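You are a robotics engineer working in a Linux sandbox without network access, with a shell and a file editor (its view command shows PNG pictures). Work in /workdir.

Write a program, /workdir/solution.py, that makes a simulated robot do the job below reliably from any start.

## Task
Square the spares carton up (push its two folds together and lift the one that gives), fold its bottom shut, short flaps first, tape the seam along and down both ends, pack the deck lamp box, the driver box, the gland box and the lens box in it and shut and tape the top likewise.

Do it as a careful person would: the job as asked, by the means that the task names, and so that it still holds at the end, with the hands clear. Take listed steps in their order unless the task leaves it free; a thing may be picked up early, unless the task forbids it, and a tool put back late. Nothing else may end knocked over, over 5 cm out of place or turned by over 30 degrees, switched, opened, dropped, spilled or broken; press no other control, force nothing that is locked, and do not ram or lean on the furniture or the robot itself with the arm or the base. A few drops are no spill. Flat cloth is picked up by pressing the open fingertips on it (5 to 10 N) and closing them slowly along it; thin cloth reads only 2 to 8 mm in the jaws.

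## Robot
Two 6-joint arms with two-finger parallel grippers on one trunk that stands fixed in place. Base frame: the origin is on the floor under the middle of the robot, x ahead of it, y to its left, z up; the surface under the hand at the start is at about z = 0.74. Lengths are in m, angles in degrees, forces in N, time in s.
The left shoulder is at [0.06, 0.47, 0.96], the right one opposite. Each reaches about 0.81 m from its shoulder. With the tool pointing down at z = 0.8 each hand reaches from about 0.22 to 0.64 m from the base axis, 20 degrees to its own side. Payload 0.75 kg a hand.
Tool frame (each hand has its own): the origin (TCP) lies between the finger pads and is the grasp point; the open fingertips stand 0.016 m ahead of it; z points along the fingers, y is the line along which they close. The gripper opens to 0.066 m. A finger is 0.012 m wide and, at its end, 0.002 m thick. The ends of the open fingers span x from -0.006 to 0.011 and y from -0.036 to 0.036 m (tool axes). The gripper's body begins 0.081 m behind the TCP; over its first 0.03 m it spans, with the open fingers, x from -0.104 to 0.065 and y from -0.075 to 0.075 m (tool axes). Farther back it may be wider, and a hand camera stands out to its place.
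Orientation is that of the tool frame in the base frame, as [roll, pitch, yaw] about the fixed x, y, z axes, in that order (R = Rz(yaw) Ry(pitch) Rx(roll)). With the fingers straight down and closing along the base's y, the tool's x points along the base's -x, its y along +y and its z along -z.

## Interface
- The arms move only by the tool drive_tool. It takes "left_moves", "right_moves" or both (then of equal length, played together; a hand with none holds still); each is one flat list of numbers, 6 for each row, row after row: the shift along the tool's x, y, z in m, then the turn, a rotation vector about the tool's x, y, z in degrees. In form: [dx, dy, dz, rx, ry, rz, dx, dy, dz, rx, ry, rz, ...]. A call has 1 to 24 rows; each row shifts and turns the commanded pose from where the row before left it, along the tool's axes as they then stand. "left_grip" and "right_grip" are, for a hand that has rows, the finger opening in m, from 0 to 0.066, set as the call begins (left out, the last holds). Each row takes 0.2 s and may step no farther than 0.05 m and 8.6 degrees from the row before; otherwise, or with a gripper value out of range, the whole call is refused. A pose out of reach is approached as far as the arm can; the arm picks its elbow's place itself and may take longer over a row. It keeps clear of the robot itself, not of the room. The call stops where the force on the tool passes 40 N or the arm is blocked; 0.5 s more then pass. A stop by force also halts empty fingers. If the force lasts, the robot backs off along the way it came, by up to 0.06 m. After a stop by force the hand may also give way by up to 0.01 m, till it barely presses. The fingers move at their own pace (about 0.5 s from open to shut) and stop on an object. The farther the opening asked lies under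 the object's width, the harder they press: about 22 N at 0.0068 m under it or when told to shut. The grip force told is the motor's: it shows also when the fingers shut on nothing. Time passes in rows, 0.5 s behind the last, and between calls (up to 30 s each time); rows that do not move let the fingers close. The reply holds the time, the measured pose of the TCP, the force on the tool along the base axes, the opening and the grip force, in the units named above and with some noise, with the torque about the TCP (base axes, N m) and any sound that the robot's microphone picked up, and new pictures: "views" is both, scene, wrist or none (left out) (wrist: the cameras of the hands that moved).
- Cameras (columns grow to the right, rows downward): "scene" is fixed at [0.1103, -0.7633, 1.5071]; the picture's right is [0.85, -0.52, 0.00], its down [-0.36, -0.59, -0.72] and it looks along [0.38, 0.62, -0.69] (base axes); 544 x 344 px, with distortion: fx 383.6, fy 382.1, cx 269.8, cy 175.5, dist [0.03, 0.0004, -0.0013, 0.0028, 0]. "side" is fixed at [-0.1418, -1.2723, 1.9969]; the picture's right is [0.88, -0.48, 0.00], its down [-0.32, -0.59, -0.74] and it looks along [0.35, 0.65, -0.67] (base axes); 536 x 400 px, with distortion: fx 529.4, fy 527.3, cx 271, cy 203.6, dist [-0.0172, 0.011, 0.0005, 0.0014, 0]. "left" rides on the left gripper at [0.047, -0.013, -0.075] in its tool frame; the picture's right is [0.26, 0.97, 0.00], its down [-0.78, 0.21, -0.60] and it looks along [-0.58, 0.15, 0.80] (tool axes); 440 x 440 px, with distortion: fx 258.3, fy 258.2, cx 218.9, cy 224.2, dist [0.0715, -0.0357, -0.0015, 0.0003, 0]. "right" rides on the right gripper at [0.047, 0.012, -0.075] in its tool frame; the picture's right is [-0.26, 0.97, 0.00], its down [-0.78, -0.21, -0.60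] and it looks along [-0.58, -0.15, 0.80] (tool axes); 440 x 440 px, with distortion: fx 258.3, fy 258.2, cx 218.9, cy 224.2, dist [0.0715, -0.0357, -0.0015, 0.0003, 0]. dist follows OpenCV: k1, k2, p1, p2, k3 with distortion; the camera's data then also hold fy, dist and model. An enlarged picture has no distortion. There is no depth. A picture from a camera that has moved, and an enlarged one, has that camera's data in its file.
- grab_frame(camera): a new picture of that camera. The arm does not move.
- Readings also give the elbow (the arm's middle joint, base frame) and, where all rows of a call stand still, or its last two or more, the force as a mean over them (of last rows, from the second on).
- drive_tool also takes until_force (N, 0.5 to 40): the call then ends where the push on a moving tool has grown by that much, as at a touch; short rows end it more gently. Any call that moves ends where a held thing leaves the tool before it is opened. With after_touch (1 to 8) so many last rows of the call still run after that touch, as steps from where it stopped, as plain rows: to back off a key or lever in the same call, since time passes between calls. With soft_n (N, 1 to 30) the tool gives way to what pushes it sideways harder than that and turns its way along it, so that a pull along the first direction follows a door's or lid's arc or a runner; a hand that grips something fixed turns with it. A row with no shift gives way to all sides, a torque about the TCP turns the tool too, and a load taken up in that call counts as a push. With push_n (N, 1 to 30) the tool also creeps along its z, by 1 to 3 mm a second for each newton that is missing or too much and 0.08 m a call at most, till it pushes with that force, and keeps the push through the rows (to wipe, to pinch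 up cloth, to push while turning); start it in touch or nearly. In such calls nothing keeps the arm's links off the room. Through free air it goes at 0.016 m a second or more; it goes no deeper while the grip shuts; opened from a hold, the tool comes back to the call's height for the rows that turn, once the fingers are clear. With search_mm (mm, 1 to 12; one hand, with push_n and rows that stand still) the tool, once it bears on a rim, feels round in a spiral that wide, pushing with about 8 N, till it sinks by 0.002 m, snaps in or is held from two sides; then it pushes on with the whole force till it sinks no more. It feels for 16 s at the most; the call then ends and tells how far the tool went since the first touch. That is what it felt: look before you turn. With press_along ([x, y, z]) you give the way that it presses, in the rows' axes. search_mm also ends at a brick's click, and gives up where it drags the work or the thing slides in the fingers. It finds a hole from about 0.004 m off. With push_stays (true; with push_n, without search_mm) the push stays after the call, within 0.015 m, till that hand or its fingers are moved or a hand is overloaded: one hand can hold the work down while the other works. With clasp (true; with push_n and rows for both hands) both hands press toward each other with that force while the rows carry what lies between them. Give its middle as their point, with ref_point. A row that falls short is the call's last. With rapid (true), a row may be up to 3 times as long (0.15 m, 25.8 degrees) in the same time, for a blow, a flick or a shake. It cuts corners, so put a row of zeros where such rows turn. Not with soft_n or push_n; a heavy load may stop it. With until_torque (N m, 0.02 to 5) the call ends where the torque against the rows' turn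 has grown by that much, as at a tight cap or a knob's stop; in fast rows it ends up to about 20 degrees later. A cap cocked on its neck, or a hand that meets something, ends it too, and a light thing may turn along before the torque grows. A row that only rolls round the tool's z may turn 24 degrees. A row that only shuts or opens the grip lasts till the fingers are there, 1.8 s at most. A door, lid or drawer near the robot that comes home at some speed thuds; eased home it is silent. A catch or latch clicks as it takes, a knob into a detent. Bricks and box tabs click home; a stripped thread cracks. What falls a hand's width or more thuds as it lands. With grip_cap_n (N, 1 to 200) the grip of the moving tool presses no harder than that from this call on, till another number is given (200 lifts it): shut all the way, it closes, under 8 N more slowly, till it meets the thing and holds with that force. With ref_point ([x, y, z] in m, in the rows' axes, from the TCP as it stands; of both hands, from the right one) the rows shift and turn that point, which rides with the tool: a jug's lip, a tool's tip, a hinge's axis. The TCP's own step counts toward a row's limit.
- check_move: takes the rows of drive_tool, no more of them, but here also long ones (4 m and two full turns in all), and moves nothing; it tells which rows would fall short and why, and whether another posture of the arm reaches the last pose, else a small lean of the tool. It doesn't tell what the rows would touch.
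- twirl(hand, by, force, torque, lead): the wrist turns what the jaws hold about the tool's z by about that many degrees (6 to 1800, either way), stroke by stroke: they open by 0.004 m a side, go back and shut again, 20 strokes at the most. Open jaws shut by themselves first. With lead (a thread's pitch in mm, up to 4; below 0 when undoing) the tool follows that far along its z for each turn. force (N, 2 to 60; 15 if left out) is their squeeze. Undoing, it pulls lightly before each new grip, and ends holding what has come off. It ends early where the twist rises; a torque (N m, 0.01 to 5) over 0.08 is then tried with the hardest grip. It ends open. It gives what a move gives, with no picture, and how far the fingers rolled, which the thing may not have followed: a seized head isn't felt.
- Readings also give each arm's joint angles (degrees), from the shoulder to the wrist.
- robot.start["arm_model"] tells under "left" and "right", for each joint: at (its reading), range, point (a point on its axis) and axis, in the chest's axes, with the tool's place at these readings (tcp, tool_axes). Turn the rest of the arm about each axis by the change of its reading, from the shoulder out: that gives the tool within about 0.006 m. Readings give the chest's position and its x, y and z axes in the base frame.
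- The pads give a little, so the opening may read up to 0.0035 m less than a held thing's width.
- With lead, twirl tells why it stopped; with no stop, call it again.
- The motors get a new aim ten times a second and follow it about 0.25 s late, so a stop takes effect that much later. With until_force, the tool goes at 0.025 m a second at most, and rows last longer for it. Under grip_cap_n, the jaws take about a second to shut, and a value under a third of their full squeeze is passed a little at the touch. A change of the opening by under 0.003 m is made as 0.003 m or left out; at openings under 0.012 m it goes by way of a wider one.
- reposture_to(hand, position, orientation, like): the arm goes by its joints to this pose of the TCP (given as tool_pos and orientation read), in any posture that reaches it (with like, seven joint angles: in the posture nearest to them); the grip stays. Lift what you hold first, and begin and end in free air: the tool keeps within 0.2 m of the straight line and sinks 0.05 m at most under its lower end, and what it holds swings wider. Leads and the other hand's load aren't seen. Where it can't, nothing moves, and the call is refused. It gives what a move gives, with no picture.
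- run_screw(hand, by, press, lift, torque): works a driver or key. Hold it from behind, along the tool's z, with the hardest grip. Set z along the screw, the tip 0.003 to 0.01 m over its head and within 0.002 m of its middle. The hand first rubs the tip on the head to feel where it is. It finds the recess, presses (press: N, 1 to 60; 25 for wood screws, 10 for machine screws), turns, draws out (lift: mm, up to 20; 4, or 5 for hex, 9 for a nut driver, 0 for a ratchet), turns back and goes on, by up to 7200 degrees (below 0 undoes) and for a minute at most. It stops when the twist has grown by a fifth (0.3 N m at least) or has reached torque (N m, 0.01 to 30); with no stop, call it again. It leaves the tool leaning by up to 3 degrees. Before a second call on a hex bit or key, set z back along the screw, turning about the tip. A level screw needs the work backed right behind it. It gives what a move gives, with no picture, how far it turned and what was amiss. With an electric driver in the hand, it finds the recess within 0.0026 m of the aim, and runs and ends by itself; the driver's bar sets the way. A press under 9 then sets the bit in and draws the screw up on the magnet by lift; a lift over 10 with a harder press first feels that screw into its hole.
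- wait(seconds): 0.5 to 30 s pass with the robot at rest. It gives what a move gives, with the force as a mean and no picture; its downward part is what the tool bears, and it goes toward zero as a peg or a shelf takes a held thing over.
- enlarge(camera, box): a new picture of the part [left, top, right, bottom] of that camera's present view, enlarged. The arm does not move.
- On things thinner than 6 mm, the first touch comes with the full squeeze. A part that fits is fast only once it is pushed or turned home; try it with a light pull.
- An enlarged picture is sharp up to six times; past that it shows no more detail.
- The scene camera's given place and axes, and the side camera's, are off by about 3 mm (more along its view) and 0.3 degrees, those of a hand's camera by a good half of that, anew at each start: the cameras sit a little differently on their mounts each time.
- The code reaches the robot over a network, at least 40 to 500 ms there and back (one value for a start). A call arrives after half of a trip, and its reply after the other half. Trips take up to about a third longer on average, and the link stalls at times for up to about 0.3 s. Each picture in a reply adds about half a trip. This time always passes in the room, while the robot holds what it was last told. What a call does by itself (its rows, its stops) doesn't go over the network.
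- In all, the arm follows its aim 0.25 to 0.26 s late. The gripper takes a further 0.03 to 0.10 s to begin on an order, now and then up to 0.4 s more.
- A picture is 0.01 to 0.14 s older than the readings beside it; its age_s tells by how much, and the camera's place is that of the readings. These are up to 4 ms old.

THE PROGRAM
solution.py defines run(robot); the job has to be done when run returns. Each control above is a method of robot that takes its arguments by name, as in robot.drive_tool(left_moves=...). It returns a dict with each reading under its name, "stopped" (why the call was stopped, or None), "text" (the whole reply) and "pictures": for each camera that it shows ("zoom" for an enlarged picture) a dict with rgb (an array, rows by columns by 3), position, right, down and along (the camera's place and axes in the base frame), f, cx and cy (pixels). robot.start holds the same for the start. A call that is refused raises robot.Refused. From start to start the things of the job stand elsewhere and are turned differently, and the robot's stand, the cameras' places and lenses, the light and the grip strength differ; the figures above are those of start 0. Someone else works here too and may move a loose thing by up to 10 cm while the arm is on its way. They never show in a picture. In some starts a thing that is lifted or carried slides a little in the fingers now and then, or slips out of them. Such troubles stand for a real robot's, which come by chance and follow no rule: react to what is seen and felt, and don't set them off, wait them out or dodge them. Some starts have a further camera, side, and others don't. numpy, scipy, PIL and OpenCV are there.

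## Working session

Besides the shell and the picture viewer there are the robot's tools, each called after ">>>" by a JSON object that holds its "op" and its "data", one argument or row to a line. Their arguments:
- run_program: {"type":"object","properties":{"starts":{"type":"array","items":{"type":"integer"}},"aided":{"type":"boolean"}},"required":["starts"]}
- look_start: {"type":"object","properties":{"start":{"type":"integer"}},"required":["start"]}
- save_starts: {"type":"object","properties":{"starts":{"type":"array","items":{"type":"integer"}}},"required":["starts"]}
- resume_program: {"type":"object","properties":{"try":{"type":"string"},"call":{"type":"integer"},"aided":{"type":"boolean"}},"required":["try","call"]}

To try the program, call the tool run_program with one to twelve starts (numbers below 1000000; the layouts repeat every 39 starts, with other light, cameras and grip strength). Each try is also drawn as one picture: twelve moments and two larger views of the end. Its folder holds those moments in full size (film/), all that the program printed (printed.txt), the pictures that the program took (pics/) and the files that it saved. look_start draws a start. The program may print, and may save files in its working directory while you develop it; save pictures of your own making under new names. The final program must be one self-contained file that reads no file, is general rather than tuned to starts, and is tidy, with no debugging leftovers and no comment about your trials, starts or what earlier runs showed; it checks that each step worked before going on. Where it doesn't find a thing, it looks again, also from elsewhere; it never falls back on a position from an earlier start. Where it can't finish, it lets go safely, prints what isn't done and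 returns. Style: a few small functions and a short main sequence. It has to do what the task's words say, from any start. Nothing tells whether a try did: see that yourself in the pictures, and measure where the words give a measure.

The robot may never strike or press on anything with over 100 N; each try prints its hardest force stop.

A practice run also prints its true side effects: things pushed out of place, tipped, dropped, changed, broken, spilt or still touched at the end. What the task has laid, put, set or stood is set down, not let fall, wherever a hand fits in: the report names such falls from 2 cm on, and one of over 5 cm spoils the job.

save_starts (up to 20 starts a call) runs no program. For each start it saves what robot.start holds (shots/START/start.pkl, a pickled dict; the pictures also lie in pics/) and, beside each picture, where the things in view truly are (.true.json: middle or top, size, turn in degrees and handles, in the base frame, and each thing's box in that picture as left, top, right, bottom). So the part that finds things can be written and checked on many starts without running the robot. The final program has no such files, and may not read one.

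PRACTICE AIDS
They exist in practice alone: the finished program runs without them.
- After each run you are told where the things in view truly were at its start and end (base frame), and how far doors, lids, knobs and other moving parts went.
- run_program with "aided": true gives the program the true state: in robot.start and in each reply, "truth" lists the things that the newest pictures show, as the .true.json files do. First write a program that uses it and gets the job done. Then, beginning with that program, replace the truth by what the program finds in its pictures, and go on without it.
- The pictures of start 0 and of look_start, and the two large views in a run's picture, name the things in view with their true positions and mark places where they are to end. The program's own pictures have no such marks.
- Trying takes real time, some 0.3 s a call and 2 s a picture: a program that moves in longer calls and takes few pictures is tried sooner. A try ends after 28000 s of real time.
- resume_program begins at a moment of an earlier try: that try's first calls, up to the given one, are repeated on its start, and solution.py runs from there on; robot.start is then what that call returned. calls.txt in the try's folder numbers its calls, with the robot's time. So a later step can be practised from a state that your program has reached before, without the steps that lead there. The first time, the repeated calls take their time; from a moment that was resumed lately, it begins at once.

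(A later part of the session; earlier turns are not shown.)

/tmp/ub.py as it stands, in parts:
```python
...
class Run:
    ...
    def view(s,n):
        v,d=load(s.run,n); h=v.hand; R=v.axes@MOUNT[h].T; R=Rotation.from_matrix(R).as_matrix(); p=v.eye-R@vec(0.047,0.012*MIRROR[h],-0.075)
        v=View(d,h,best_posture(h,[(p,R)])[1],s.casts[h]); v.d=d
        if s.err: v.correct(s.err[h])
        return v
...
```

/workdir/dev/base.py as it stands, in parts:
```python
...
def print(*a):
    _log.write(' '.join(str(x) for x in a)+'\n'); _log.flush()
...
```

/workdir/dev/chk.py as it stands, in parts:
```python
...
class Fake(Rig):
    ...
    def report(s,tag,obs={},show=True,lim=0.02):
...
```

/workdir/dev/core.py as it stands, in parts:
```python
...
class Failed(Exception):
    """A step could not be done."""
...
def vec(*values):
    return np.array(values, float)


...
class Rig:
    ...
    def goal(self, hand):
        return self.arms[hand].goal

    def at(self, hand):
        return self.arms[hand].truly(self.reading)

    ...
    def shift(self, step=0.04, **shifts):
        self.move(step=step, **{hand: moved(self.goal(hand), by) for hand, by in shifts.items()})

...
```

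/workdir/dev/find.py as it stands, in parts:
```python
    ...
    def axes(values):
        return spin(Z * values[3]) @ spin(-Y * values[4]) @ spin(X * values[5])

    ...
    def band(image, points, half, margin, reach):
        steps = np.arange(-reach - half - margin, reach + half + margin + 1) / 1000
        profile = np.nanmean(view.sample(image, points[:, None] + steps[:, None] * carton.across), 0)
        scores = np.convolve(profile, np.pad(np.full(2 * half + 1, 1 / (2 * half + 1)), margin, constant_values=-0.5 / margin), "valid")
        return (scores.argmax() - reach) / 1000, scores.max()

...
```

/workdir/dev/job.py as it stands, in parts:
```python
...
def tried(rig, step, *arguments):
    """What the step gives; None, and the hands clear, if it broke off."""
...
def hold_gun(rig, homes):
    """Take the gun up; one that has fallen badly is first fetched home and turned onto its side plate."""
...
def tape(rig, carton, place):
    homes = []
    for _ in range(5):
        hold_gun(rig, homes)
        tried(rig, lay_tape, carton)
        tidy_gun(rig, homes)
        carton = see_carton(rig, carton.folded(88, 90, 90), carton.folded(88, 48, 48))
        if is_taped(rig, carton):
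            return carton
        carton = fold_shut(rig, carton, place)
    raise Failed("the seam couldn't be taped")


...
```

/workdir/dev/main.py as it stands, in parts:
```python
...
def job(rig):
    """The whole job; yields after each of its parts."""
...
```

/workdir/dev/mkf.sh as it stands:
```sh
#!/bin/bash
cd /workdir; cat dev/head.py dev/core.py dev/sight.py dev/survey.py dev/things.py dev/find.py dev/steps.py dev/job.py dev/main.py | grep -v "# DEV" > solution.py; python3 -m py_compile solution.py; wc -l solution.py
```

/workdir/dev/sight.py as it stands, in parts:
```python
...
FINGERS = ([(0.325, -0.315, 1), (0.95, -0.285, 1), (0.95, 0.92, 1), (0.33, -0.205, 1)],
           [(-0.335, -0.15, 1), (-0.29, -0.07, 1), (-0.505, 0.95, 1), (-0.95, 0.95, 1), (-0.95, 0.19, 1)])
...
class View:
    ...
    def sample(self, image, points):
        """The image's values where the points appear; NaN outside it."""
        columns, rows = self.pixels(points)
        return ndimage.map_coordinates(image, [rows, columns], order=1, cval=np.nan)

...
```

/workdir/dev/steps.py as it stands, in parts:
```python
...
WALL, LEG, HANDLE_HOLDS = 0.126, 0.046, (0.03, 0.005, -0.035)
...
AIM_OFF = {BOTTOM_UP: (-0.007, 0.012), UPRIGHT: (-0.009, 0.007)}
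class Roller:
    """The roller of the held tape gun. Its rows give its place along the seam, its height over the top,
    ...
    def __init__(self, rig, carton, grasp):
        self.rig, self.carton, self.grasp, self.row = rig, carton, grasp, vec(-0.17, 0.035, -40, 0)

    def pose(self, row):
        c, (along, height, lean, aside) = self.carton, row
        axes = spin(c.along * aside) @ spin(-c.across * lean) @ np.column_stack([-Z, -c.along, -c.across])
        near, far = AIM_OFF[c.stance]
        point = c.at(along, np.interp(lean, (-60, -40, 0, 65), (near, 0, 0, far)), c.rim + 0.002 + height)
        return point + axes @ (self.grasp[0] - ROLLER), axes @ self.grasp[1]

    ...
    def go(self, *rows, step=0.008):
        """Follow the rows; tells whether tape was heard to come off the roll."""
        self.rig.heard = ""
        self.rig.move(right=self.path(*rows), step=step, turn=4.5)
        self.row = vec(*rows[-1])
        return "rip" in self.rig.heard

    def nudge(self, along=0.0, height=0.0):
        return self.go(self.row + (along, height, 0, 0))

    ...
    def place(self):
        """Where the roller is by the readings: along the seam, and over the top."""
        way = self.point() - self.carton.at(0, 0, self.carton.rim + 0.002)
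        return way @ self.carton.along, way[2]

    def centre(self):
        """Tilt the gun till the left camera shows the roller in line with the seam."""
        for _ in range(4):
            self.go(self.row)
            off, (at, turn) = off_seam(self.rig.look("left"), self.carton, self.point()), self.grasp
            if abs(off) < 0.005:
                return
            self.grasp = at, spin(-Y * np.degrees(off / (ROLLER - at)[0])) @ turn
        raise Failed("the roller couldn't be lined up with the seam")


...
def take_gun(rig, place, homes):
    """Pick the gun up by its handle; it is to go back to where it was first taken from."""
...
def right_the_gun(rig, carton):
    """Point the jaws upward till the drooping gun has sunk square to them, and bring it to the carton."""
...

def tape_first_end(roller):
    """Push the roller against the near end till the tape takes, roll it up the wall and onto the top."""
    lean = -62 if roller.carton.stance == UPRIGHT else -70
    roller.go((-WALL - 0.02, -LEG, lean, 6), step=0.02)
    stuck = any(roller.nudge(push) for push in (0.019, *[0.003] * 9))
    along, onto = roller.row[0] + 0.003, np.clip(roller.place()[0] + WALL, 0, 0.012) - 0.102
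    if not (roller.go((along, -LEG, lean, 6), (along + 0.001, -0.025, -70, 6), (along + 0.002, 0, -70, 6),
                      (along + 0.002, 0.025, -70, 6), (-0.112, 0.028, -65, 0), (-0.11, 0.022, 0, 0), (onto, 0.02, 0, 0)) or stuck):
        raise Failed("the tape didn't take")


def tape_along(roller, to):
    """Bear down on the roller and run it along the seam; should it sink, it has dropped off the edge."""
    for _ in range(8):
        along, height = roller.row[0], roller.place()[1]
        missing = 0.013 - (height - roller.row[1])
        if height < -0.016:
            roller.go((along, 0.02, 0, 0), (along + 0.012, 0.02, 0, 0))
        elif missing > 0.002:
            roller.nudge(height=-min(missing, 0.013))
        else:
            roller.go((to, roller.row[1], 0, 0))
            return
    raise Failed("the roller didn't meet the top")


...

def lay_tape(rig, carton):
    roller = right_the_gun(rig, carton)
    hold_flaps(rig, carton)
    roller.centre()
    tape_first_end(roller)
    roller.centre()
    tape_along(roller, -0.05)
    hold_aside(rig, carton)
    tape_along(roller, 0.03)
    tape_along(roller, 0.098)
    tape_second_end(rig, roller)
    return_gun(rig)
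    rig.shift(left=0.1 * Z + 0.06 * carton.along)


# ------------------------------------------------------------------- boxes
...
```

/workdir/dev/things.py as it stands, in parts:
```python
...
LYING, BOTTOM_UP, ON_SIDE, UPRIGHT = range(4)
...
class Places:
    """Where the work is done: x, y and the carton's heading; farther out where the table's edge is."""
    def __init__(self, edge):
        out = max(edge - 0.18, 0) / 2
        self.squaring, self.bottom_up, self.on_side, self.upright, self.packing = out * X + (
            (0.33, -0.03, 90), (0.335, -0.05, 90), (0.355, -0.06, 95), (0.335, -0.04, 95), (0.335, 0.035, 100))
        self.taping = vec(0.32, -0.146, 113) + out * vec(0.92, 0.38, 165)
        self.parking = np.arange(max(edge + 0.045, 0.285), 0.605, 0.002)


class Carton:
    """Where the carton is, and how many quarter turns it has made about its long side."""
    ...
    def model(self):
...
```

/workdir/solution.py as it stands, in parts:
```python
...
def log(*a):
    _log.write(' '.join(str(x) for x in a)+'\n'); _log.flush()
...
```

```bash
cd /workdir; python3 - <<'E'
s=open('dev/steps.py').read()
def rep(a,b):
    global s
    assert s.count(a)==1,a
    s=s.replace(a,b)
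rep('''        self.rig, self.carton, self.grasp, self.row = rig, carton, grasp, vec(-0.17, 0.035, -40, 0)
''','''        self.rig, self.carton, self.grasp, self.row = rig, carton, grasp, vec(-0.17, 0.035, -40, 0)
        self.aim_off = vec(*AIM_OFF[carton.stance])
''')
rep('''        near, far = AIM_OFF[c.stance]
''','''        near, far = self.aim_off
''')
rep('''    def centre(self):
''','''    def held_back(self):
        return (self.rig.goal("right")[0] - self.rig.at("right")[0]) @ self.carton.along > 0.004

    def centre(self):
''')
a=s.index('def tape_first_end'); b=s.index('def tape_along')
s=s[:a]+'''def tape_first_end(roller):
    """Push the roller against the near end till the tape takes, and roll it up the wall and onto the top.
    The gun may turn in the jaws on the way, so the hand rises till the wall no longer holds it back."""
    lean = -62 if roller.carton.stance == UPRIGHT else -70
    roller.go((-WALL - 0.02, -LEG, lean, 6), step=0.02)
    stuck = any(roller.nudge(push) for push in (0.019, *[0.003] * 9))
    along, onto = roller.row[0] + 0.003, np.clip(roller.place()[0] + WALL, 0, 0.012) - 0.102
    stuck |= roller.go((along, -LEG, lean, 6), (along + 0.001, -0.025, -70, 6), (along + 0.002, 0.01, -70, 6))
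    while roller.row[1] < 0.04 and roller.held_back():
        stuck |= roller.nudge(height=0.012)
    stuck |= roller.go((-0.112, max(roller.row[1], 0.022), -65, 0), (-0.11, 0.022, 0, 0), (onto, 0.02, 0, 0))
    if not stuck:
        raise Failed("the tape didn't take")


'''+s[b:]
rep('''def lay_tape(rig, carton):
    roller = right_the_gun(rig, carton)
''','''def lay_tape(rig, carton, aside):
    """One pass of the gun; at the ends it aims so much farther aside."""
    roller = right_the_gun(rig, carton)
    roller.aim_off += aside
''')
rep('''    rig.shift(left=0.1 * Z + 0.06 * carton.along)
''','''    rig.shift(left=0.1 * Z + 0.06 * carton.along)
    return True
''')
open('dev/steps.py','w').write(s)
s=open('dev/job.py').read()
rep('''    homes = []
    for _ in range(5):
        hold_gun(rig, homes)
        tried(rig, lay_tape, carton)
''','''    """Tape the seam; a pass that leaves an end bare is made again, aimed a little to one side or the other."""
    homes, passes = [], 0
    for _ in range(7):
        hold_gun(rig, homes)
        passes += bool(tried(rig, lay_tape, carton, (0, -0.006, 0.006)[passes % 3]))
''')
open('dev/job.py','w').write(s)
E
grep -n "^def vec" -A3 dev/core.py; cat dev/main.py; cat dev/head.py
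cat > /tmp/z12.py <<'E'
exec(open('/workdir/dev/chk.py').read())
for hb in (False,True):
  Roller.held_back=lambda s:hb
  for st in (1,3):
    for e,d in ((0.18,(0,0,0)),(0.18,(0.01,0.012,2.5)),(0.18,(-0.01,0.012,-2.5)),(0.3,(0,0,0)),(0.25,(0,0,3))):
        c=Carton(st,*(Places(e).taping+d),0,88,88,48,48); b=Fake(); take_gun(b,vec(0.5,-0.62,5)); b.report('x',show=False)
        try: lay_tape(b,c,0)
        except Failed as x: print(x)
        b.notes=[]; b.report('   %s %s %s'%(st,e,d),lim=0.012)
E
python3 /tmp/z12.py
```

```text
24:def vec(*values):
25-    return np.array(values, float)
26-
27-


PARTS = ("squaring the carton up", "shutting its bottom", "taping its bottom", "packing the boxes",
         "shutting its top", "taping its top")


def job(rig):
    """The whole job; yields after each of its parts."""
    flat = Carton(LYING, *calibrate(rig) + (0, 0, 90), -90)
    places = Places(find_table_edge(rig))
    park_boxes(rig, places)
    yield (carton := open_up(rig, flat, places.squaring))
    carton = turn_over(rig, carton, places.bottom_up)
    yield (carton := fold_shut(rig, carton, places.taping))
    yield (carton := tape(rig, carton, places.taping))
    carton = turn_over(rig, bring(rig, carton, places.taping, 3), places.on_side, places.upright)
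    yield (carton := pack_boxes(rig, bring(rig, carton, places.packing), places))
    yield (carton := fold_shut(rig, carton, places.taping))
    yield tape(rig, carton, places.taping)


def run(robot):
    rig, done = Rig(robot), 0
    try:
        for done, _ in enumerate(job(rig), 1):
            print(f"Done: {PARTS[done - 1]}.")
    except (Failed, robot.Refused) as trouble:
        print(f"Gave up: {trouble}. Not done: {', '.join(PARTS[done:])}.")
        with suppress(Failed, robot.Refused):
            clear_hands(rig)
"""Square up a flat carton, shut and tape its bottom, pack four boxes in it, shut and tape its top."""
   1 0.18 (0, 0, 0) t104 l reach 10@21; Rtip-table 5@37; gun-table -3@36
   1 0.18 (0.01, 0.012, 2.5) t105 Rtip-table 5@37; gun-table -3@36
   1 0.18 (-0.01, 0.012, -2.5) t105 Rtip-table 5@37; gun-table -3@36; Larm/gun 9@32
   1 0.3 (0, 0, 0) t104 Rtip-table 5@37; gun-table -3@36
   1 0.25 (0, 0, 3) t104 Rtip-table 5@37; gun-table -3@36
   3 0.18 (0, 0, 0) t104 l joint 4@22; l reach 10@21; r joint 3@14; Rtip-table 5@37; Rhand-platform 6@25; gun-table -3@36
   3 0.18 (0.01, 0.012, 2.5) t104 l joint 8@22; r joint 8@14; Rtip-table 5@37; Rhand-platform 6@25; gun-table -3@36
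   3 0.18 (-0.01, 0.012, -2.5) t104 l joint 6@22; r joint -2@14; Rtip-table 5@37; Rhand-platform 1@14; gun-table -3@36
   3 0.3 (0, 0, 0) t103 l joint 9@22; Rtip-table 5@37; Rhand-platform 6@25; gun-table -3@36
   3 0.25 (0, 0, 3) t104 l joint 11@22; Rtip-table 5@37; Rhand-platform 6@27; gun-table -3@36
   1 0.18 (0, 0, 0) t105 l reach 10@24; Rtip-table 5@40; gun-table -3@39
   1 0.18 (0.01, 0.012, 2.5) t106 Rtip-table 5@40; gun-table -3@39
   1 0.18 (-0.01, 0.012, -2.5) t106 Rtip-table 5@40; gun-table -3@39; Larm/gun 9@35
   1 0.3 (0, 0, 0) t106 Rtip-table 5@40; gun-table -3@39
   1 0.25 (0, 0, 3) t106 Rtip-table 5@40; gun-table -3@39
   3 0.18 (0, 0, 0) t105 l joint 4@25; l reach 10@24; r joint 3@14; Rtip-table 5@40; Rhand-platform 6@28; gun-table -3@39
   3 0.18 (0.01, 0.012, 2.5) t105 l joint 8@25; r joint 8@14; Rtip-table 5@40; Rhand-platform 6@28; gun-table -3@39
   3 0.18 (-0.01, 0.012, -2.5) t105 l joint 6@25; r joint -2@14; Rtip-table 5@40; Rhand-platform 1@14; gun-table -3@39
   3 0.3 (0, 0, 0) t105 l joint 9@25; Rtip-table 5@40; Rhand-platform 6@28; gun-table -3@39
   3 0.25 (0, 0, 3) t105 l joint 11@25; Rtip-table 5@40; Rhand-platform 6@29; gun-table -3@39
```

```bash
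cd /workdir; sed -i 's/self.taping = vec(0.32, -0.146, 113) + out \* vec(0.92, 0.38, 165)/self.taping = vec(0.32, -0.146, 114) + out * vec(0.92, 0.38, 150)/' dev/things.py; dev/mkf.sh; awk 'length>128 {print FILENAME": "FNR": "length}' solution.py; grep -n "DEV\|print(" solution.py; python3 -m pyflakes solution.py 2>&1 | head; python3 -c "
import runpy; g=runpy.run_path('solution.py'); print(g['Places'](0.18).taping, g['Places'](0.3).taping)"; for f in core sight survey things find steps job; do cp dev/$f.py dev/${f}_100.py; done; cp solution.py dev/final_100.py
```

```text
1843 solution.py
solution.py: 344: 133
solution.py: 435: 135
solution.py: 771: 133
solution.py: 843: 134
solution.py: 956: 131
solution.py: 958: 134
solution.py: 1000: 136
solution.py: 1003: 143
solution.py: 1066: 130
solution.py: 1502: 129
1660:        print(f"Broke off: {trouble}.")
1839:            print(f"Done: {PARTS[done - 1]}.")
1841:        print(f"Gave up: {trouble}. Not done: {', '.join(PARTS[done:])}.")
python3.13: No module named pyflakes
[  0.32   -0.146 114.   ] [  0.3752  -0.1232 123.    ]
```

```bash
cd /workdir; awk 'length>128 {print FNR": "$0}' solution.py; python3 - <<'E'
import ast,re
src=open('solution.py').read(); t=ast.parse(src)
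names=set()
for n in ast.walk(t):
    if isinstance(n,(ast.FunctionDef,ast.ClassDef)): names.add(n.name)
for n in t.body:
    if isinstance(n,ast.Assign):
        for x in ast.walk(n.targets[0]):
            if isinstance(x,ast.Name): names.add(x.id)
    if isinstance(n,(ast.Import,ast.ImportFrom)):
        for a in n.names: names.add((a.asname or a.name).split('.')[0])
print('unused:',[n for n in names if len(re.findall(r'\b%s\b'%n,src))<2])
print('long funcs:',[(n.name,n.end_lineno-n.lineno) for n in ast.walk(t) if isinstance(n,ast.FunctionDef) and n.end_lineno-n.lineno>30])
E
grep -n "#" solution.py | cut -c1-170; grep -n -i "trial\|start [0-9]\|earlier\|run [0-9]\|open(" solution.py
```

```text
344:                 lifts = {hand: lift + (-0.0025 if hand in light else 0.0025 * (strains[hand] > 2.2)) for hand, lift in lifts.items()}
435:         fingers = np.any([self.covered(self.eye + np.multiply(corners, (MIRROR[hand], 1, 1)) @ self.axes.T) for corners in FINGERS], 0)
771:         body = block(self.at(0, 0, self.rim / 2 + 0.001), np.column_stack([self.along, across, Z]), (0.229, 0.155, self.rim + 0.002))
843:         if quality > 0.6 and np.isfinite(view.sample(things, 1.1 * top - 0.1 * top.mean(0))).mean() > (0.93 if last is None else 0.7):
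956:             [vec(*points.mean(0), azimuth(way[:, 2]), np.degrees(np.arcsin(way[2, 2])), turn) for way in ways for turn in (0, 90)],
958:         ahead, behind = (np.sum(np.linalg.norm(roll - values[:3] - far * axes(values)[:, 0], axis=1) < 0.08) for far in (0.12, -0.12))
1000:         scores = np.convolve(profile, np.pad(np.full(2 * half + 1, 1 / (2 * half + 1)), margin, constant_values=-0.5 / margin), "valid")
1003:     seam, dark = band(-np.log(view.rgb[..., 0]), np.linspace(*[carton.at(along, 0, carton.rim + 0.002) for along in (-0.06, 0)], 12), 1, 4, 14)
1066:     fit(views, [view.card() for view in views], lambda place: carton.toward(place, 1).model(), carton.place, vec(0.003, 0.003, 1))
1502:     roller.go((0.1, 0.011, 10, 0), (0.108, 0.011, 65, 0), (0.13, 0.005, 78, 8), (0.136, -0.013, 78, 15), (0.106, -0.013, 78, 15))
unused: []
long funcs: []
23:# ---------------------------------------------------------------- geometry
97:# -------------------------------------------------------------- kinematics
199:# ------------------------------------------------------------------ motion
413:# ------------------------------------------------------------------- sight
416:# The open fingers as the right camera sees them, at unit distance, and their usual colour (logarithms).
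582:# ------------------------------------------------------------------ survey
722:# ------------------------------------------------------------------ things
785:# ------------------------------------------------------------------- finding
1072:# ------------------------------------------------------------------- steps
1166:# For each stance, across and upward: where the hands clasp, and how far the carton reaches from its middle.
1280:# ---------------------------------------------------------------- tape gun
1284:# The leaning gun gives sideways in the jaws: how far aside to aim at the near and at the far end.
1527:# ------------------------------------------------------------------- boxes
1530:# In the carton: each box's place along and across, and how far along it first pushes the one before it.
1627:# ----------------------------------------------------------------- the job
424:    The colours are balanced by the cast that the grey fingers had in this and in all earlier pictures."""
```

```bash
cd /workdir; sed -n '433,437p;769,773p;840,845p;953,960p;996,1005p;1063,1068p' solution.py; grep -n "^# ----" dev/{core,sight,survey,things,find,steps,job}.py
```

```text
        self.doubt, self.off = np.repeat((0.4, 0.003), 3), np.zeros(6)
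        self.rgb = cv2.GaussianBlur(picture["rgb"].astype(np.float32), (0, 0), 0.8) + 2
        fingers = np.any([self.covered(self.eye + np.multiply(corners, (MIRROR[hand], 1, 1)) @ self.axes.T) for corners in FINGERS], 0)
        casts.append(np.median(np.log(self.rgb[fingers] / self.rgb[fingers, 1:2]), 0))
        self.rgb *= np.exp(FINGER_COLOUR - np.median(casts, 0))
        flaps = [panel(self.at(0, 0, self.rim) + out - half, 2 * half, FLAP * (Z * cos(angle) - unit(out) * sin(angle)))
                 for (out, half), angle in zip(hinges, self.flaps)]
        body = block(self.at(0, 0, self.rim / 2 + 0.001), np.column_stack([self.along, across, Z]), (0.229, 0.155, self.rim + 0.002))
        return np.concatenate([body, flaps])

        place, quality = best_fit([view], [image], model, guesses if last is None else [*guesses, last],
                                  vec(0.02, 0.02, 30), [int(mm * scale) + 3 for mm in (16, 10, 6, 3, 2)])
        top = face_points(model(place)[-1], 16)
        if quality > 0.6 and np.isfinite(view.sample(things, 1.1 * top - 0.1 * top.mean(0))).mean() > (0.93 if last is None else 0.7):
            shares = {other: np.nanmean(view.sample(colour, top)) for other, colour in colours.items()}
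            if max(shares, key=shares.get) == name and np.mean(view.sample(view.tint, top) < 0.22) > 0.25:
        values, quality = best_fit(
            views, [view.unless_robot(view.colour(*RED)) for view in views],
            lambda values: block(values[:3], axes(values), (0.129, 0.022, 0.034)),
            [vec(*points.mean(0), azimuth(way[:, 2]), np.degrees(np.arcsin(way[2, 2])), turn) for way in ways for turn in (0, 90)],
            vec(0.01, 0.01, 0.01, 10, 15, 15), (14, 8, 5, 4))
        ahead, behind = (np.sum(np.linalg.norm(roll - values[:3] - far * axes(values)[:, 0], axis=1) < 0.08) for far in (0.12, -0.12))
        if quality > 0.7 and max(ahead, behind) > 30:
            return values[:3], axes(values) @ spin(Z * 180 * (behind > ahead))
    """How far aside of the seam the view shows the tape on the roller, whose place is roughly known."""
    def band(image, points, half, margin, reach):
        steps = np.arange(-reach - half - margin, reach + half + margin + 1) / 1000
        profile = np.nanmean(view.sample(image, points[:, None] + steps[:, None] * carton.across), 0)
        scores = np.convolve(profile, np.pad(np.full(2 * half + 1, 1 / (2 * half + 1)), margin, constant_values=-0.5 / margin), "valid")
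        return (scores.argmax() - reach) / 1000, scores.max()

    seam, dark = band(-np.log(view.rgb[..., 0]), np.linspace(*[carton.at(along, 0, carton.rim + 0.002) for along in (-0.06, 0)], 12), 1, 4, 14)
    brown = np.clip(view.tint / 0.3 - 0.8, 0, 1) * (np.abs(view.hue + 0.2) < 0.6)
    tape, clear = band(brown, roller + np.outer(np.linspace(0, 0.04, 20), Z), 24, 8, 36)

    carton = carton.folded(88, 90, 90)
    views = look_at(rig, carton.at(0, 0, carton.rim), 0.44, left=(carton.az - 180, 45), right=(carton.az - 10, 45))
    fit(views, [view.card() for view in views], lambda place: carton.toward(place, 1).model(), carton.place, vec(0.003, 0.003, 1))
    shares = [share(views, [(along, 0.002) for along in np.linspace(-0.1, 0.1, 21)])]
    shares += [share([view], [(END[view.hand] * 0.115, -depth) for depth in np.linspace(0.008, 0.034, 8)]) for view in views]
dev/core.py:22:# ---------------------------------------------------------------- geometry
dev/core.py:96:# -------------------------------------------------------------- kinematics
dev/core.py:198:# ------------------------------------------------------------------ motion
dev/sight.py:3:# ------------------------------------------------------------------- sight
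dev/survey.py:3:# ------------------------------------------------------------------ survey
dev/things.py:3:# ------------------------------------------------------------------ things
dev/find.py:3:# ------------------------------------------------------------------- finding
dev/steps.py:3:# ------------------------------------------------------------------- steps
dev/steps.py:211:# ---------------------------------------------------------------- tape gun
dev/steps.py:458:# ------------------------------------------------------------------- boxes
dev/job.py:3:# ----------------------------------------------------------------- the job
```

```bash
cd /workdir; python3 - <<'E'
def edit(f,*pairs):
    s=open('dev/'+f).read()
    for a,b in pairs:
        assert s.count(a)==1,(f,a)
        s=s.replace(a,b)
    open('dev/'+f,'w').write(s)
edit('core.py',('''(strains[hand] > 2.2)) for hand, lift in lifts.items()}''','''(strains[hand] > 2.2))
                         for hand, lift in lifts.items()}'''))
edit('sight.py',('''@ self.axes.T) for corners in FINGERS], 0)''','''@ self.axes.T)
                          for corners in FINGERS], 0)'''))
edit('things.py',('''across, Z]), (0.229, 0.155, self.rim + 0.002))''','''across, Z]),
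                     (0.229, 0.155, self.rim + 0.002))'''))
edit('find.py',('''        if quality > 0.6 and np.isfinite(view.sample(things, 1.1 * top - 0.1 * top.mean(0))).mean() > (0.93 if last is None else 0.7):
''','''        shown = np.isfinite(view.sample(things, 1.1 * top - 0.1 * top.mean(0))).mean()
        if quality > 0.6 and shown > (0.93 if last is None else 0.7):
'''),('''way[2, 2])), turn) for way in ways for turn in (0, 90)],''','''way[2, 2])), turn)
             for way in ways for turn in (0, 90)],'''),
('''axis=1) < 0.08) for far in (0.12, -0.12))''','''axis=1) < 0.08)
                         for far in (0.12, -0.12))'''),
('''        scores = np.convolve(profile, np.pad(np.full(2 * half + 1, 1 / (2 * half + 1)), margin, constant_values=-0.5 / margin), "valid")
''','''        kernel = np.pad(np.full(2 * half + 1, 1 / (2 * half + 1)), margin, constant_values=-0.5 / margin)
        scores = np.convolve(profile, kernel, "valid")
'''),
('''    seam, dark = band(-np.log(view.rgb[..., 0]), np.linspace(*[carton.at(along, 0, carton.rim + 0.002) for along in (-0.06, 0)], 12), 1, 4, 14)
''','''    line = np.linspace(*[carton.at(along, 0, carton.rim + 0.002) for along in (-0.06, 0)], 12)
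    seam, dark = band(-np.log(view.rgb[..., 0]), line, 1, 4, 14)
'''),
('''.model(), carton.place, vec(0.003, 0.003, 1))''','''.model(),
        carton.place, vec(0.003, 0.003, 1))'''),
('# ------------------------------------------------------------------- finding','# ----------------------------------------------------------------- finding'))
edit('steps.py',('''(0.13, 0.005, 78, 8), (0.136, -0.013, 78, 15), (0.106''','''(0.13, 0.005, 78, 8),
              (0.136, -0.013, 78, 15), (0.106'''))
E
dev/mkf.sh; diff dev/final_100.py solution.py; grep -n "def sample" -A14 solution.py; grep -n "def spot_box" -A22 solution.py
```

```text
1853 solution.py
344c344,345
<                 lifts = {hand: lift + (-0.0025 if hand in light else 0.0025 * (strains[hand] > 2.2)) for hand, lift in lifts.items()}
---
>                 lifts = {hand: lift + (-0.0025 if hand in light else 0.0025 * (strains[hand] > 2.2))
>                          for hand, lift in lifts.items()}
435c436,437
<         fingers = np.any([self.covered(self.eye + np.multiply(corners, (MIRROR[hand], 1, 1)) @ self.axes.T) for corners in FINGERS], 0)
---
>         fingers = np.any([self.covered(self.eye + np.multiply(corners, (MIRROR[hand], 1, 1)) @ self.axes.T)
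>                           for corners in FINGERS], 0)
771c773,774
<         body = block(self.at(0, 0, self.rim / 2 + 0.001), np.column_stack([self.along, across, Z]), (0.229, 0.155, self.rim + 0.002))
---
>         body = block(self.at(0, 0, self.rim / 2 + 0.001), np.column_stack([self.along, across, Z]),
>                      (0.229, 0.155, self.rim + 0.002))
785c788
< # ------------------------------------------------------------------- finding
---
> # ----------------------------------------------------------------- finding
843c846,847
<         if quality > 0.6 and np.isfinite(view.sample(things, 1.1 * top - 0.1 * top.mean(0))).mean() > (0.93 if last is None else 0.7):
---
>         shown = np.isfinite(view.sample(things, 1.1 * top - 0.1 * top.mean(0))).mean()
>         if quality > 0.6 and shown > (0.93 if last is None else 0.7):
956c960,961
<             [vec(*points.mean(0), azimuth(way[:, 2]), np.degrees(np.arcsin(way[2, 2])), turn) for way in ways for turn in (0, 90)],
---
>             [vec(*points.mean(0), azimuth(way[:, 2]), np.degrees(np.arcsin(way[2, 2])), turn)
>              for way in ways for turn in (0, 90)],
958c963,964
<         ahead, behind = (np.sum(np.linalg.norm(roll - values[:3] - far * axes(values)[:, 0], axis=1) < 0.08) for far in (0.12, -0.12))
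---
>         ahead, behind = (np.sum(np.linalg.norm(roll - values[:3] - far * axes(values)[:, 0], axis=1) < 0.08)
>                          for far in (0.12, -0.12))
1000c1006,1007
<         scores = np.convolve(profile, np.pad(np.full(2 * half + 1, 1 / (2 * half + 1)), margin, constant_values=-0.5 / margin), "valid")
---
>         kernel = np.pad(np.full(2 * half + 1, 1 / (2 * half + 1)), margin, constant_values=-0.5 / margin)
>         scores = np.convolve(profile, kernel, "valid")
1003c1010,1011
<     seam, dark = band(-np.log(view.rgb[..., 0]), np.linspace(*[carton.at(along, 0, carton.rim + 0.002) for along in (-0.06, 0)], 12), 1, 4, 14)
---
>     line = np.linspace(*[carton.at(along, 0, carton.rim + 0.002) for along in (-0.06, 0)], 12)
>     seam, dark = band(-np.log(view.rgb[..., 0]), line, 1, 4, 14)
1066c1074,1075
<     fit(views, [view.card() for view in views], lambda place: carton.toward(place, 1).model(), carton.place, vec(0.003, 0.003, 1))
---
>     fit(views, [view.card() for view in views], lambda place: carton.toward(place, 1).model(),
>         carton.place, vec(0.003, 0.003, 1))
1502c1511,1512
<     roller.go((0.1, 0.011, 10, 0), (0.108, 0.011, 65, 0), (0.13, 0.005, 78, 8), (0.136, -0.013, 78, 15), (0.106, -0.013, 78, 15))
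---
>     roller.go((0.1, 0.011, 10, 0), (0.108, 0.011, 65, 0), (0.13, 0.005, 78, 8),
>               (0.136, -0.013, 78, 15), (0.106, -0.013, 78, 15))
462:    def sample(self, image, points):
463-        """The image's values where the points appear; NaN outside it."""
464-        columns, rows = self.pixels(points)
465-        return ndimage.map_coordinates(image, [rows, columns], order=1, cval=np.nan)
466-
467-    def covered(self, corners):
468-        """The pixels that a convex thing covers."""
469-        hull = cv2.convexHull(np.column_stack(self.pixels(corners.reshape(-1, 3))).astype(np.int32))
470-        return cv2.fillConvexPoly(np.zeros(self.rgb.shape[:2], np.uint8), hull, 1) > 0
471-
472-    def hide(self, pixels):
473-        self.rgb[pixels], self.tint[pixels], self.hue[pixels] = 2, 0, 0
474-
475-    def card(self):
476-        """1 on card or tape, 0 on other things, NaN on the dark robot."""
828:def spot_box(name, view, last=None):
829-    """Place and turn of a box on the table, if the view shows it."""
830-    size, colours = BOXES[name], {other: view.colour(*colour) for other, colour in COLOURS.items()}
831-    others = ndimage.binary_opening(np.argmax([np.full_like(view.tint, 0.5), colours[name], *colours.values()], 0) > 1)
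832-
833-    def model(place):
834-        return block(vec(*place[:2], TABLE + size[2] / 2), spin(Z * place[2]), size)
835-
836-    for near in glimpses(name, view, last):
837-        things, scale = view.thing(near), view.lens[0, 0] / norm(view.eye - vec(*near, TABLE)) / 1000
838-        image = np.where(ndimage.binary_dilation(others, iterations=2), 0, things)
839-        seen, places = plan([view], [image], size[2] * 0.7, 0.003, near - 0.07, near + 0.07)
840-        seen[np.linalg.norm(places[..., :2] - near, axis=2) > 0.066] = 0
841-        rough = find_patch(seen, places, size[:2] + 0.008, range(0, 180, 15))
842-        guesses = [rough + (0, 0, turn) for turn in (0, 90, 45)] + [vec(*near, rough[2])]
843-        place, quality = best_fit([view], [image], model, guesses if last is None else [*guesses, last],
844-                                  vec(0.02, 0.02, 30), [int(mm * scale) + 3 for mm in (16, 10, 6, 3, 2)])
845-        top = face_points(model(place)[-1], 16)
846-        shown = np.isfinite(view.sample(things, 1.1 * top - 0.1 * top.mean(0))).mean()
847-        if quality > 0.6 and shown > (0.93 if last is None else 0.7):
848-            shares = {other: np.nanmean(view.sample(colour, top)) for other, colour in colours.items()}
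849-            if max(shares, key=shares.get) == name and np.mean(view.sample(view.tint, top) < 0.22) > 0.25:
850-                return place
```

```bash
cd /workdir; for f in core sight survey things find steps job; do cp dev/$f.py dev/${f}_100.py; done; cp solution.py dev/final_100.py; md5sum solution.py
```

```text
7251987e695842c21a491208b330d8a4  solution.py
```

>>> {"op": "run_program", "data": {
  "starts": [1092,1093,1094,1095,1096,1097,1098,1099,1100,1101,1102,1103]
}}

```text
start 1092: the program ran to its end; ended at 1606 s after 787 calls; force stops 0; side effects: none; picture: runs/100_start1092/film.png
truly, at the start (base frame, m): spares carton middle [0.434, -0.234, 0.742], turned -100.0 degrees; deck lamp box middle [0.365, -0.034, 0.761], turned -167.0 degrees; spares carton inside top [0.39, -0.227, 0.818], turned -100.0 degrees; driver box middle [0.467, -0.026, 0.755], turned -89.0 degrees; gland box middle [0.399, 0.186, 0.756], turned -107.0 degrees; lens box middle [0.571, 0.065, 0.753], turned -167.0 degrees; spares carton front bottom flap middle [0.346, -0.219, 0.742], turned to 0.0 degrees (shut 90.0, open 0.0); spares carton left bottom flap middle [0.356, -0.185, 0.748], turned to 0.0 degrees (shut 90.0, open 0.0); spares carton back bottom flap middle [0.321, -0.367, 0.751], turned to 0.0 degrees (shut 90.0, open 0.0); spares carton left wall middle [0.439, -0.2, 0.748], turned to 2.0 degrees (shut 90.0, open 0.0); spares carton back wall middle [0.409, -0.382, 0.751], turned to 178.0 degrees (shut 90.0, open 0.0); spares carton right bottom flap middle [0.319, -0.402, 0.744], turned to -0.0 degrees (shut 90.0, open 0.0); spares carton right wall middle [0.403, -0.417, 0.744], turned to 2.0 degrees (shut 90.0, open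 0.0); spares carton left top flap middle [0.523, -0.214, 0.748], turned to 0.0 degrees (shut 90.0, open 0.0); spares carton front top flap middle [0.521, -0.249, 0.742], turned to 0.0 degrees (shut 90.0, open 0.0); spares carton back top flap middle [0.496, -0.397, 0.751], turned to 0.0 degrees (shut 90.0, open 0.0)
truly, at the end (base frame, m): spares carton middle [0.413, -0.089, 0.792], turned -58.0 degrees; deck lamp box middle [0.3, -0.137, 0.767], turned 34.0 degrees; spares carton inside top [0.348, -0.13, 0.748], turned -58.0 degrees; driver box middle [0.414, -0.193, 0.762], turned 34.0 degrees; gland box middle [0.359, -0.092, 0.762], turned -58.0 degrees; lens box middle [0.386, -0.144, 0.759], turned -148.0 degrees; spares carton left top flap middle [0.311, -0.07, 0.839], turned to 90.0 degrees (shut 90.0, open 0.0); spares carton right top flap middle [0.388, -0.195, 0.839], turned to 90.0 degrees (shut 90.0, open 0.0); spares carton left wall middle [0.289, -0.038, 0.792], turned to 88.1 degrees (shut 90.0, open 0.0); spares carton right wall middle [0.409, -0.227, 0.792], turned to 88.1 degrees (shut 90.0, open 0.0); spares carton back top flap middle [0.318, -0.155, 0.843], turned to 89.9 degrees (shut 90.0, open 0.0); spares carton front top flap middle [0.381, -0.11, 0.843], turned to 90.3 degrees (shut 90.0, open 0.0); spares carton left bottom flap middle [0.311, -0.07, 0.745], turned to 89.7 degrees (shut 90.0, open 0.0); spares carton right bottom flap middle [0.388, -0.195, 0.745], turned to 89.7 degrees (shut 90.0, open 0.0); spares carton back wall middle [0.286, -0.176, 0.792], turned to 91.9 degrees (shut 90.0, open 0.0); red tape gun middle [0.454, -0.645, 0.769], turned 18.0 degrees
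truly, parts that move: spares carton front bottom flap turns from 90 (shut) to 0 (open) degrees: 0 at the start, 0 to 90.3 on the way, 90 at the end; spares carton left bottom flap turns from 90 (shut) to 0 (open) degrees: 0 at the start, -12.3 to 146.7 on the way, 89.7 at the end; spares carton back bottom flap turns from 90 (shut) to 0 (open) degrees: 0 at the start, 0 to 90.4 on the way, 90 at the end; spares carton left wall turns from 90 (shut) to 0 (open) degrees: 2 at the start, 2 to 135 on the way, 88.1 at the end; spares carton back wall turns from 90 (shut) to 0 (open) degrees: 178 at the start, 45 to 178 on the way, 91.9 at the end; spares carton right bottom flap turns from 90 (shut) to 0 (open) degrees: -0 at the start, -11.2 to 153.7 on the way, 89.7 at the end; spares carton right wall turns from 90 (shut) to 0 (open) degrees: 2 at the start, 2 to 135 on the way, 88.1 at the end; spares carton left top flap turns from 90 (shut) to 0 (open) degrees: 0 at the start, -12.2 to 151.7 on the way, 90 at the end
Done: squaring the carton up.
Done: shutting its bottom.
Done: taping its bottom.
Done: packing the boxes.
Done: shutting its top.
Broke off: a move was cut short (stopped (right hand): the held thing left the tool; the commanded pose is now the measured one).
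Broke off: a move was cut short (stopped (right hand): the held thing left the tool; the commanded pose is now the measured one).
Done: taping its top.

start 1093: the program ran to its end; ended at 1297 s after 602 calls; force stops 0; side effects: none; picture: runs/100_start1093/film.png
truly, at the start (base frame, m): spares carton middle [0.388, -0.267, 0.742], turned -105.0 degrees; deck lamp box middle [0.549, 0.063, 0.761], turned -144.0 degrees; spares carton inside top [0.345, -0.256, 0.818], turned -105.0 degrees; driver box middle [0.302, -0.028, 0.755], turned -78.0 degrees; gland box middle [0.535, -0.132, 0.756], turned 13.0 degrees; lens box middle [0.433, 0.011, 0.753], turned 122.0 degrees; spares carton left bottom flap middle [0.315, -0.212, 0.748], turned to 0.0 degrees (shut 90.0, open 0.0); spares carton back wall middle [0.349, -0.412, 0.751], turned to 178.0 degrees (shut 90.0, open 0.0); spares carton back top flap middle [0.435, -0.435, 0.751], turned to 0.0 degrees (shut 90.0, open 0.0); spares carton left wall middle [0.397, -0.234, 0.748], turned to 2.0 degrees (shut 90.0, open 0.0); spares carton front top flap middle [0.474, -0.29, 0.742], turned to 0.0 degrees (shut 90.0, open 0.0); spares carton front bottom flap middle [0.302, -0.244, 0.742], turned to 0.0 degrees (shut 90.0, open 0.0); spares carton left top flap middle [0.479, -0.256, 0.748], turned to 0.0 degrees (shut 90.0, open 0.0); spares carton back bottom flap middle [0.264, -0.389, 0.751], turned to 0.0 degrees (shut 90.0, open 0.0); leaflet middle [0.697, -0.286, 0.873], turned -91.0 degrees; red tape gun middle [0.38, -0.666, 0.769], turned 17.0 degrees
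truly, at the end (base frame, m): spares carton middle [0.389, -0.111, 0.792], turned -62.0 degrees; deck lamp box middle [0.272, -0.151, 0.767], turned 120.0 degrees; spares carton inside top [0.321, -0.146, 0.748], turned -62.0 degrees; driver box middle [0.384, -0.213, 0.762], turned 29.0 degrees; gland box middle [0.341, -0.107, 0.762], turned 118.0 degrees; lens box middle [0.354, -0.163, 0.759], turned -152.0 degrees; spares carton left top flap middle [0.29, -0.083, 0.839], turned to 90.0 degrees (shut 90.0, open 0.0); spares carton right top flap middle [0.355, -0.215, 0.839], turned to 90.0 degrees (shut 90.0, open 0.0); spares carton left wall middle [0.271, -0.05, 0.792], turned to 87.5 degrees (shut 90.0, open 0.0); spares carton right wall middle [0.374, -0.248, 0.792], turned to 87.5 degrees (shut 90.0, open 0.0); spares carton back top flap middle [0.29, -0.17, 0.843], turned to 89.9 degrees (shut 90.0, open 0.0); spares carton front top flap middle [0.355, -0.128, 0.843], turned to 90.3 degrees (shut 90.0, open 0.0); spares carton left bottom flap middle [0.29, -0.083, 0.745], turned to 89.7 degrees (shut 90.0, open 0.0); spares carton back wall middle [0.256, -0.187, 0.792], turned to 92.5 degrees (shut 90.0, open 0.0); leaflet middle [0.697, -0.286, 0.873], turned -91.0 degrees; red tape gun middle [0.378, -0.675, 0.769], turned 16.0 degrees
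truly, parts that move: spares carton left bottom flap turns from 90 (shut) to 0 (open) degrees: 0 at the start, -11.1 to 146.3 on the way, 89.7 at the end; spares carton back wall turns from 90 (shut) to 0 (open) degrees: 178 at the start, 45 to 178 on the way, 92.5 at the end; spares carton back top flap turns from 90 (shut) to 0 (open) degrees: 0 at the start, -0.2 to 90.3 on the way, 89.9 at the end; spares carton left wall turns from 90 (shut) to 0 (open) degrees: 2 at the start, 2 to 135 on the way, 87.5 at the end; spares carton front top flap turns from 90 (shut) to 0 (open) degrees: 0 at the start, -1.5 to 90.3 on the way, 90.3 at the end; spares carton front bottom flap turns from 90 (shut) to 0 (open) degrees: 0 at the start, 0 to 90.3 on the way, 90 at the end; spares carton left top flap turns from 90 (shut) to 0 (open) degrees: 0 at the start, -10.9 to 151.5 on the way, 90 at the end; spares carton back bottom flap turns from 90 (shut) to 0 (open) degrees: 0 at the start, 0 to 90.4 on the way, 90 at the end
Broke off: the fingers missed the driver box.
Done: squaring the carton up.
Done: shutting its bottom.
Done: taping its bottom.
Done: packing the boxes.
Done: shutting its top.
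Done: taping its top.

start 1094: the program ran to its end; ended at 1073 s after 603 calls; force stops 0; side effects: none; picture: runs/100_start1094/film.png
truly, at the start (base frame, m): spares carton middle [0.383, -0.282, 0.742], turned -68.0 degrees; deck lamp box middle [0.45, 0.023, 0.761], turned 146.0 degrees; spares carton inside top [0.342, -0.298, 0.818], turned -68.0 degrees; driver box middle [0.353, -0.036, 0.755], turned -75.0 degrees; gland box middle [0.305, 0.084, 0.756], turned -141.0 degrees; lens box middle [0.535, -0.02, 0.753], turned 97.0 degrees; spares carton back wall middle [0.439, -0.421, 0.751], turned to 178.0 degrees (shut 90.0, open 0.0); spares carton back bottom flap middle [0.357, -0.454, 0.751], turned to 0.0 degrees (shut 90.0, open 0.0); spares carton right bottom flap middle [0.373, -0.485, 0.744], turned to -0.0 degrees (shut 90.0, open 0.0); spares carton back top flap middle [0.522, -0.388, 0.751], turned to 0.0 degrees (shut 90.0, open 0.0); spares carton front bottom flap middle [0.301, -0.315, 0.742], turned to 0.0 degrees (shut 90.0, open 0.0); spares carton left wall middle [0.37, -0.249, 0.748], turned to 2.0 degrees (shut 90.0, open 0.0); spares carton left bottom flap middle [0.291, -0.281, 0.748], turned to 0.0 degrees (shut 90.0, open 0.0); spares carton front top flap middle [0.466, -0.249, 0.742], turned to 0.0 degrees (shut 90.0, open 0.0); spares carton left top flap middle [0.449, -0.217, 0.748], turned to 0.0 degrees (shut 90.0, open 0.0); red tape gun middle [0.456, -0.686, 0.769], turned 14.0 degrees
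truly, at the end (base frame, m): spares carton middle [0.396, -0.105, 0.792], turned -64.0 degrees; deck lamp box middle [0.284, -0.142, 0.767], turned -63.0 degrees; spares carton inside top [0.327, -0.139, 0.748], turned -64.0 degrees; driver box middle [0.387, -0.208, 0.762], turned 28.0 degrees; gland box middle [0.34, -0.103, 0.762], turned -63.0 degrees; lens box middle [0.362, -0.158, 0.759], turned -152.0 degrees; spares carton left top flap middle [0.297, -0.075, 0.839], turned to 90.2 degrees (shut 90.0, open 0.0); spares carton right top flap middle [0.359, -0.208, 0.839], turned to 90.0 degrees (shut 90.0, open 0.0); spares carton left wall middle [0.279, -0.041, 0.792], turned to 87.7 degrees (shut 90.0, open 0.0); spares carton right wall middle [0.377, -0.242, 0.792], turned to 87.7 degrees (shut 90.0, open 0.0); spares carton back top flap middle [0.295, -0.161, 0.843], turned to 90.0 degrees (shut 90.0, open 0.0); spares carton front top flap middle [0.362, -0.122, 0.843], turned to 90.3 degrees (shut 90.0, open 0.0); spares carton left bottom flap middle [0.297, -0.075, 0.745], turned to 89.7 degrees (shut 90.0, open 0.0); spares carton back wall middle [0.26, -0.178, 0.792], turned to 92.3 degrees (shut 90.0, open 0.0); spares carton back bottom flap middle [0.295, -0.161, 0.742], turned to 90.0 degrees (shut 90.0, open 0.0); spares carton front bottom flap middle [0.362, -0.122, 0.742], turned to 90.0 degrees (shut 90.0, open 0.0)
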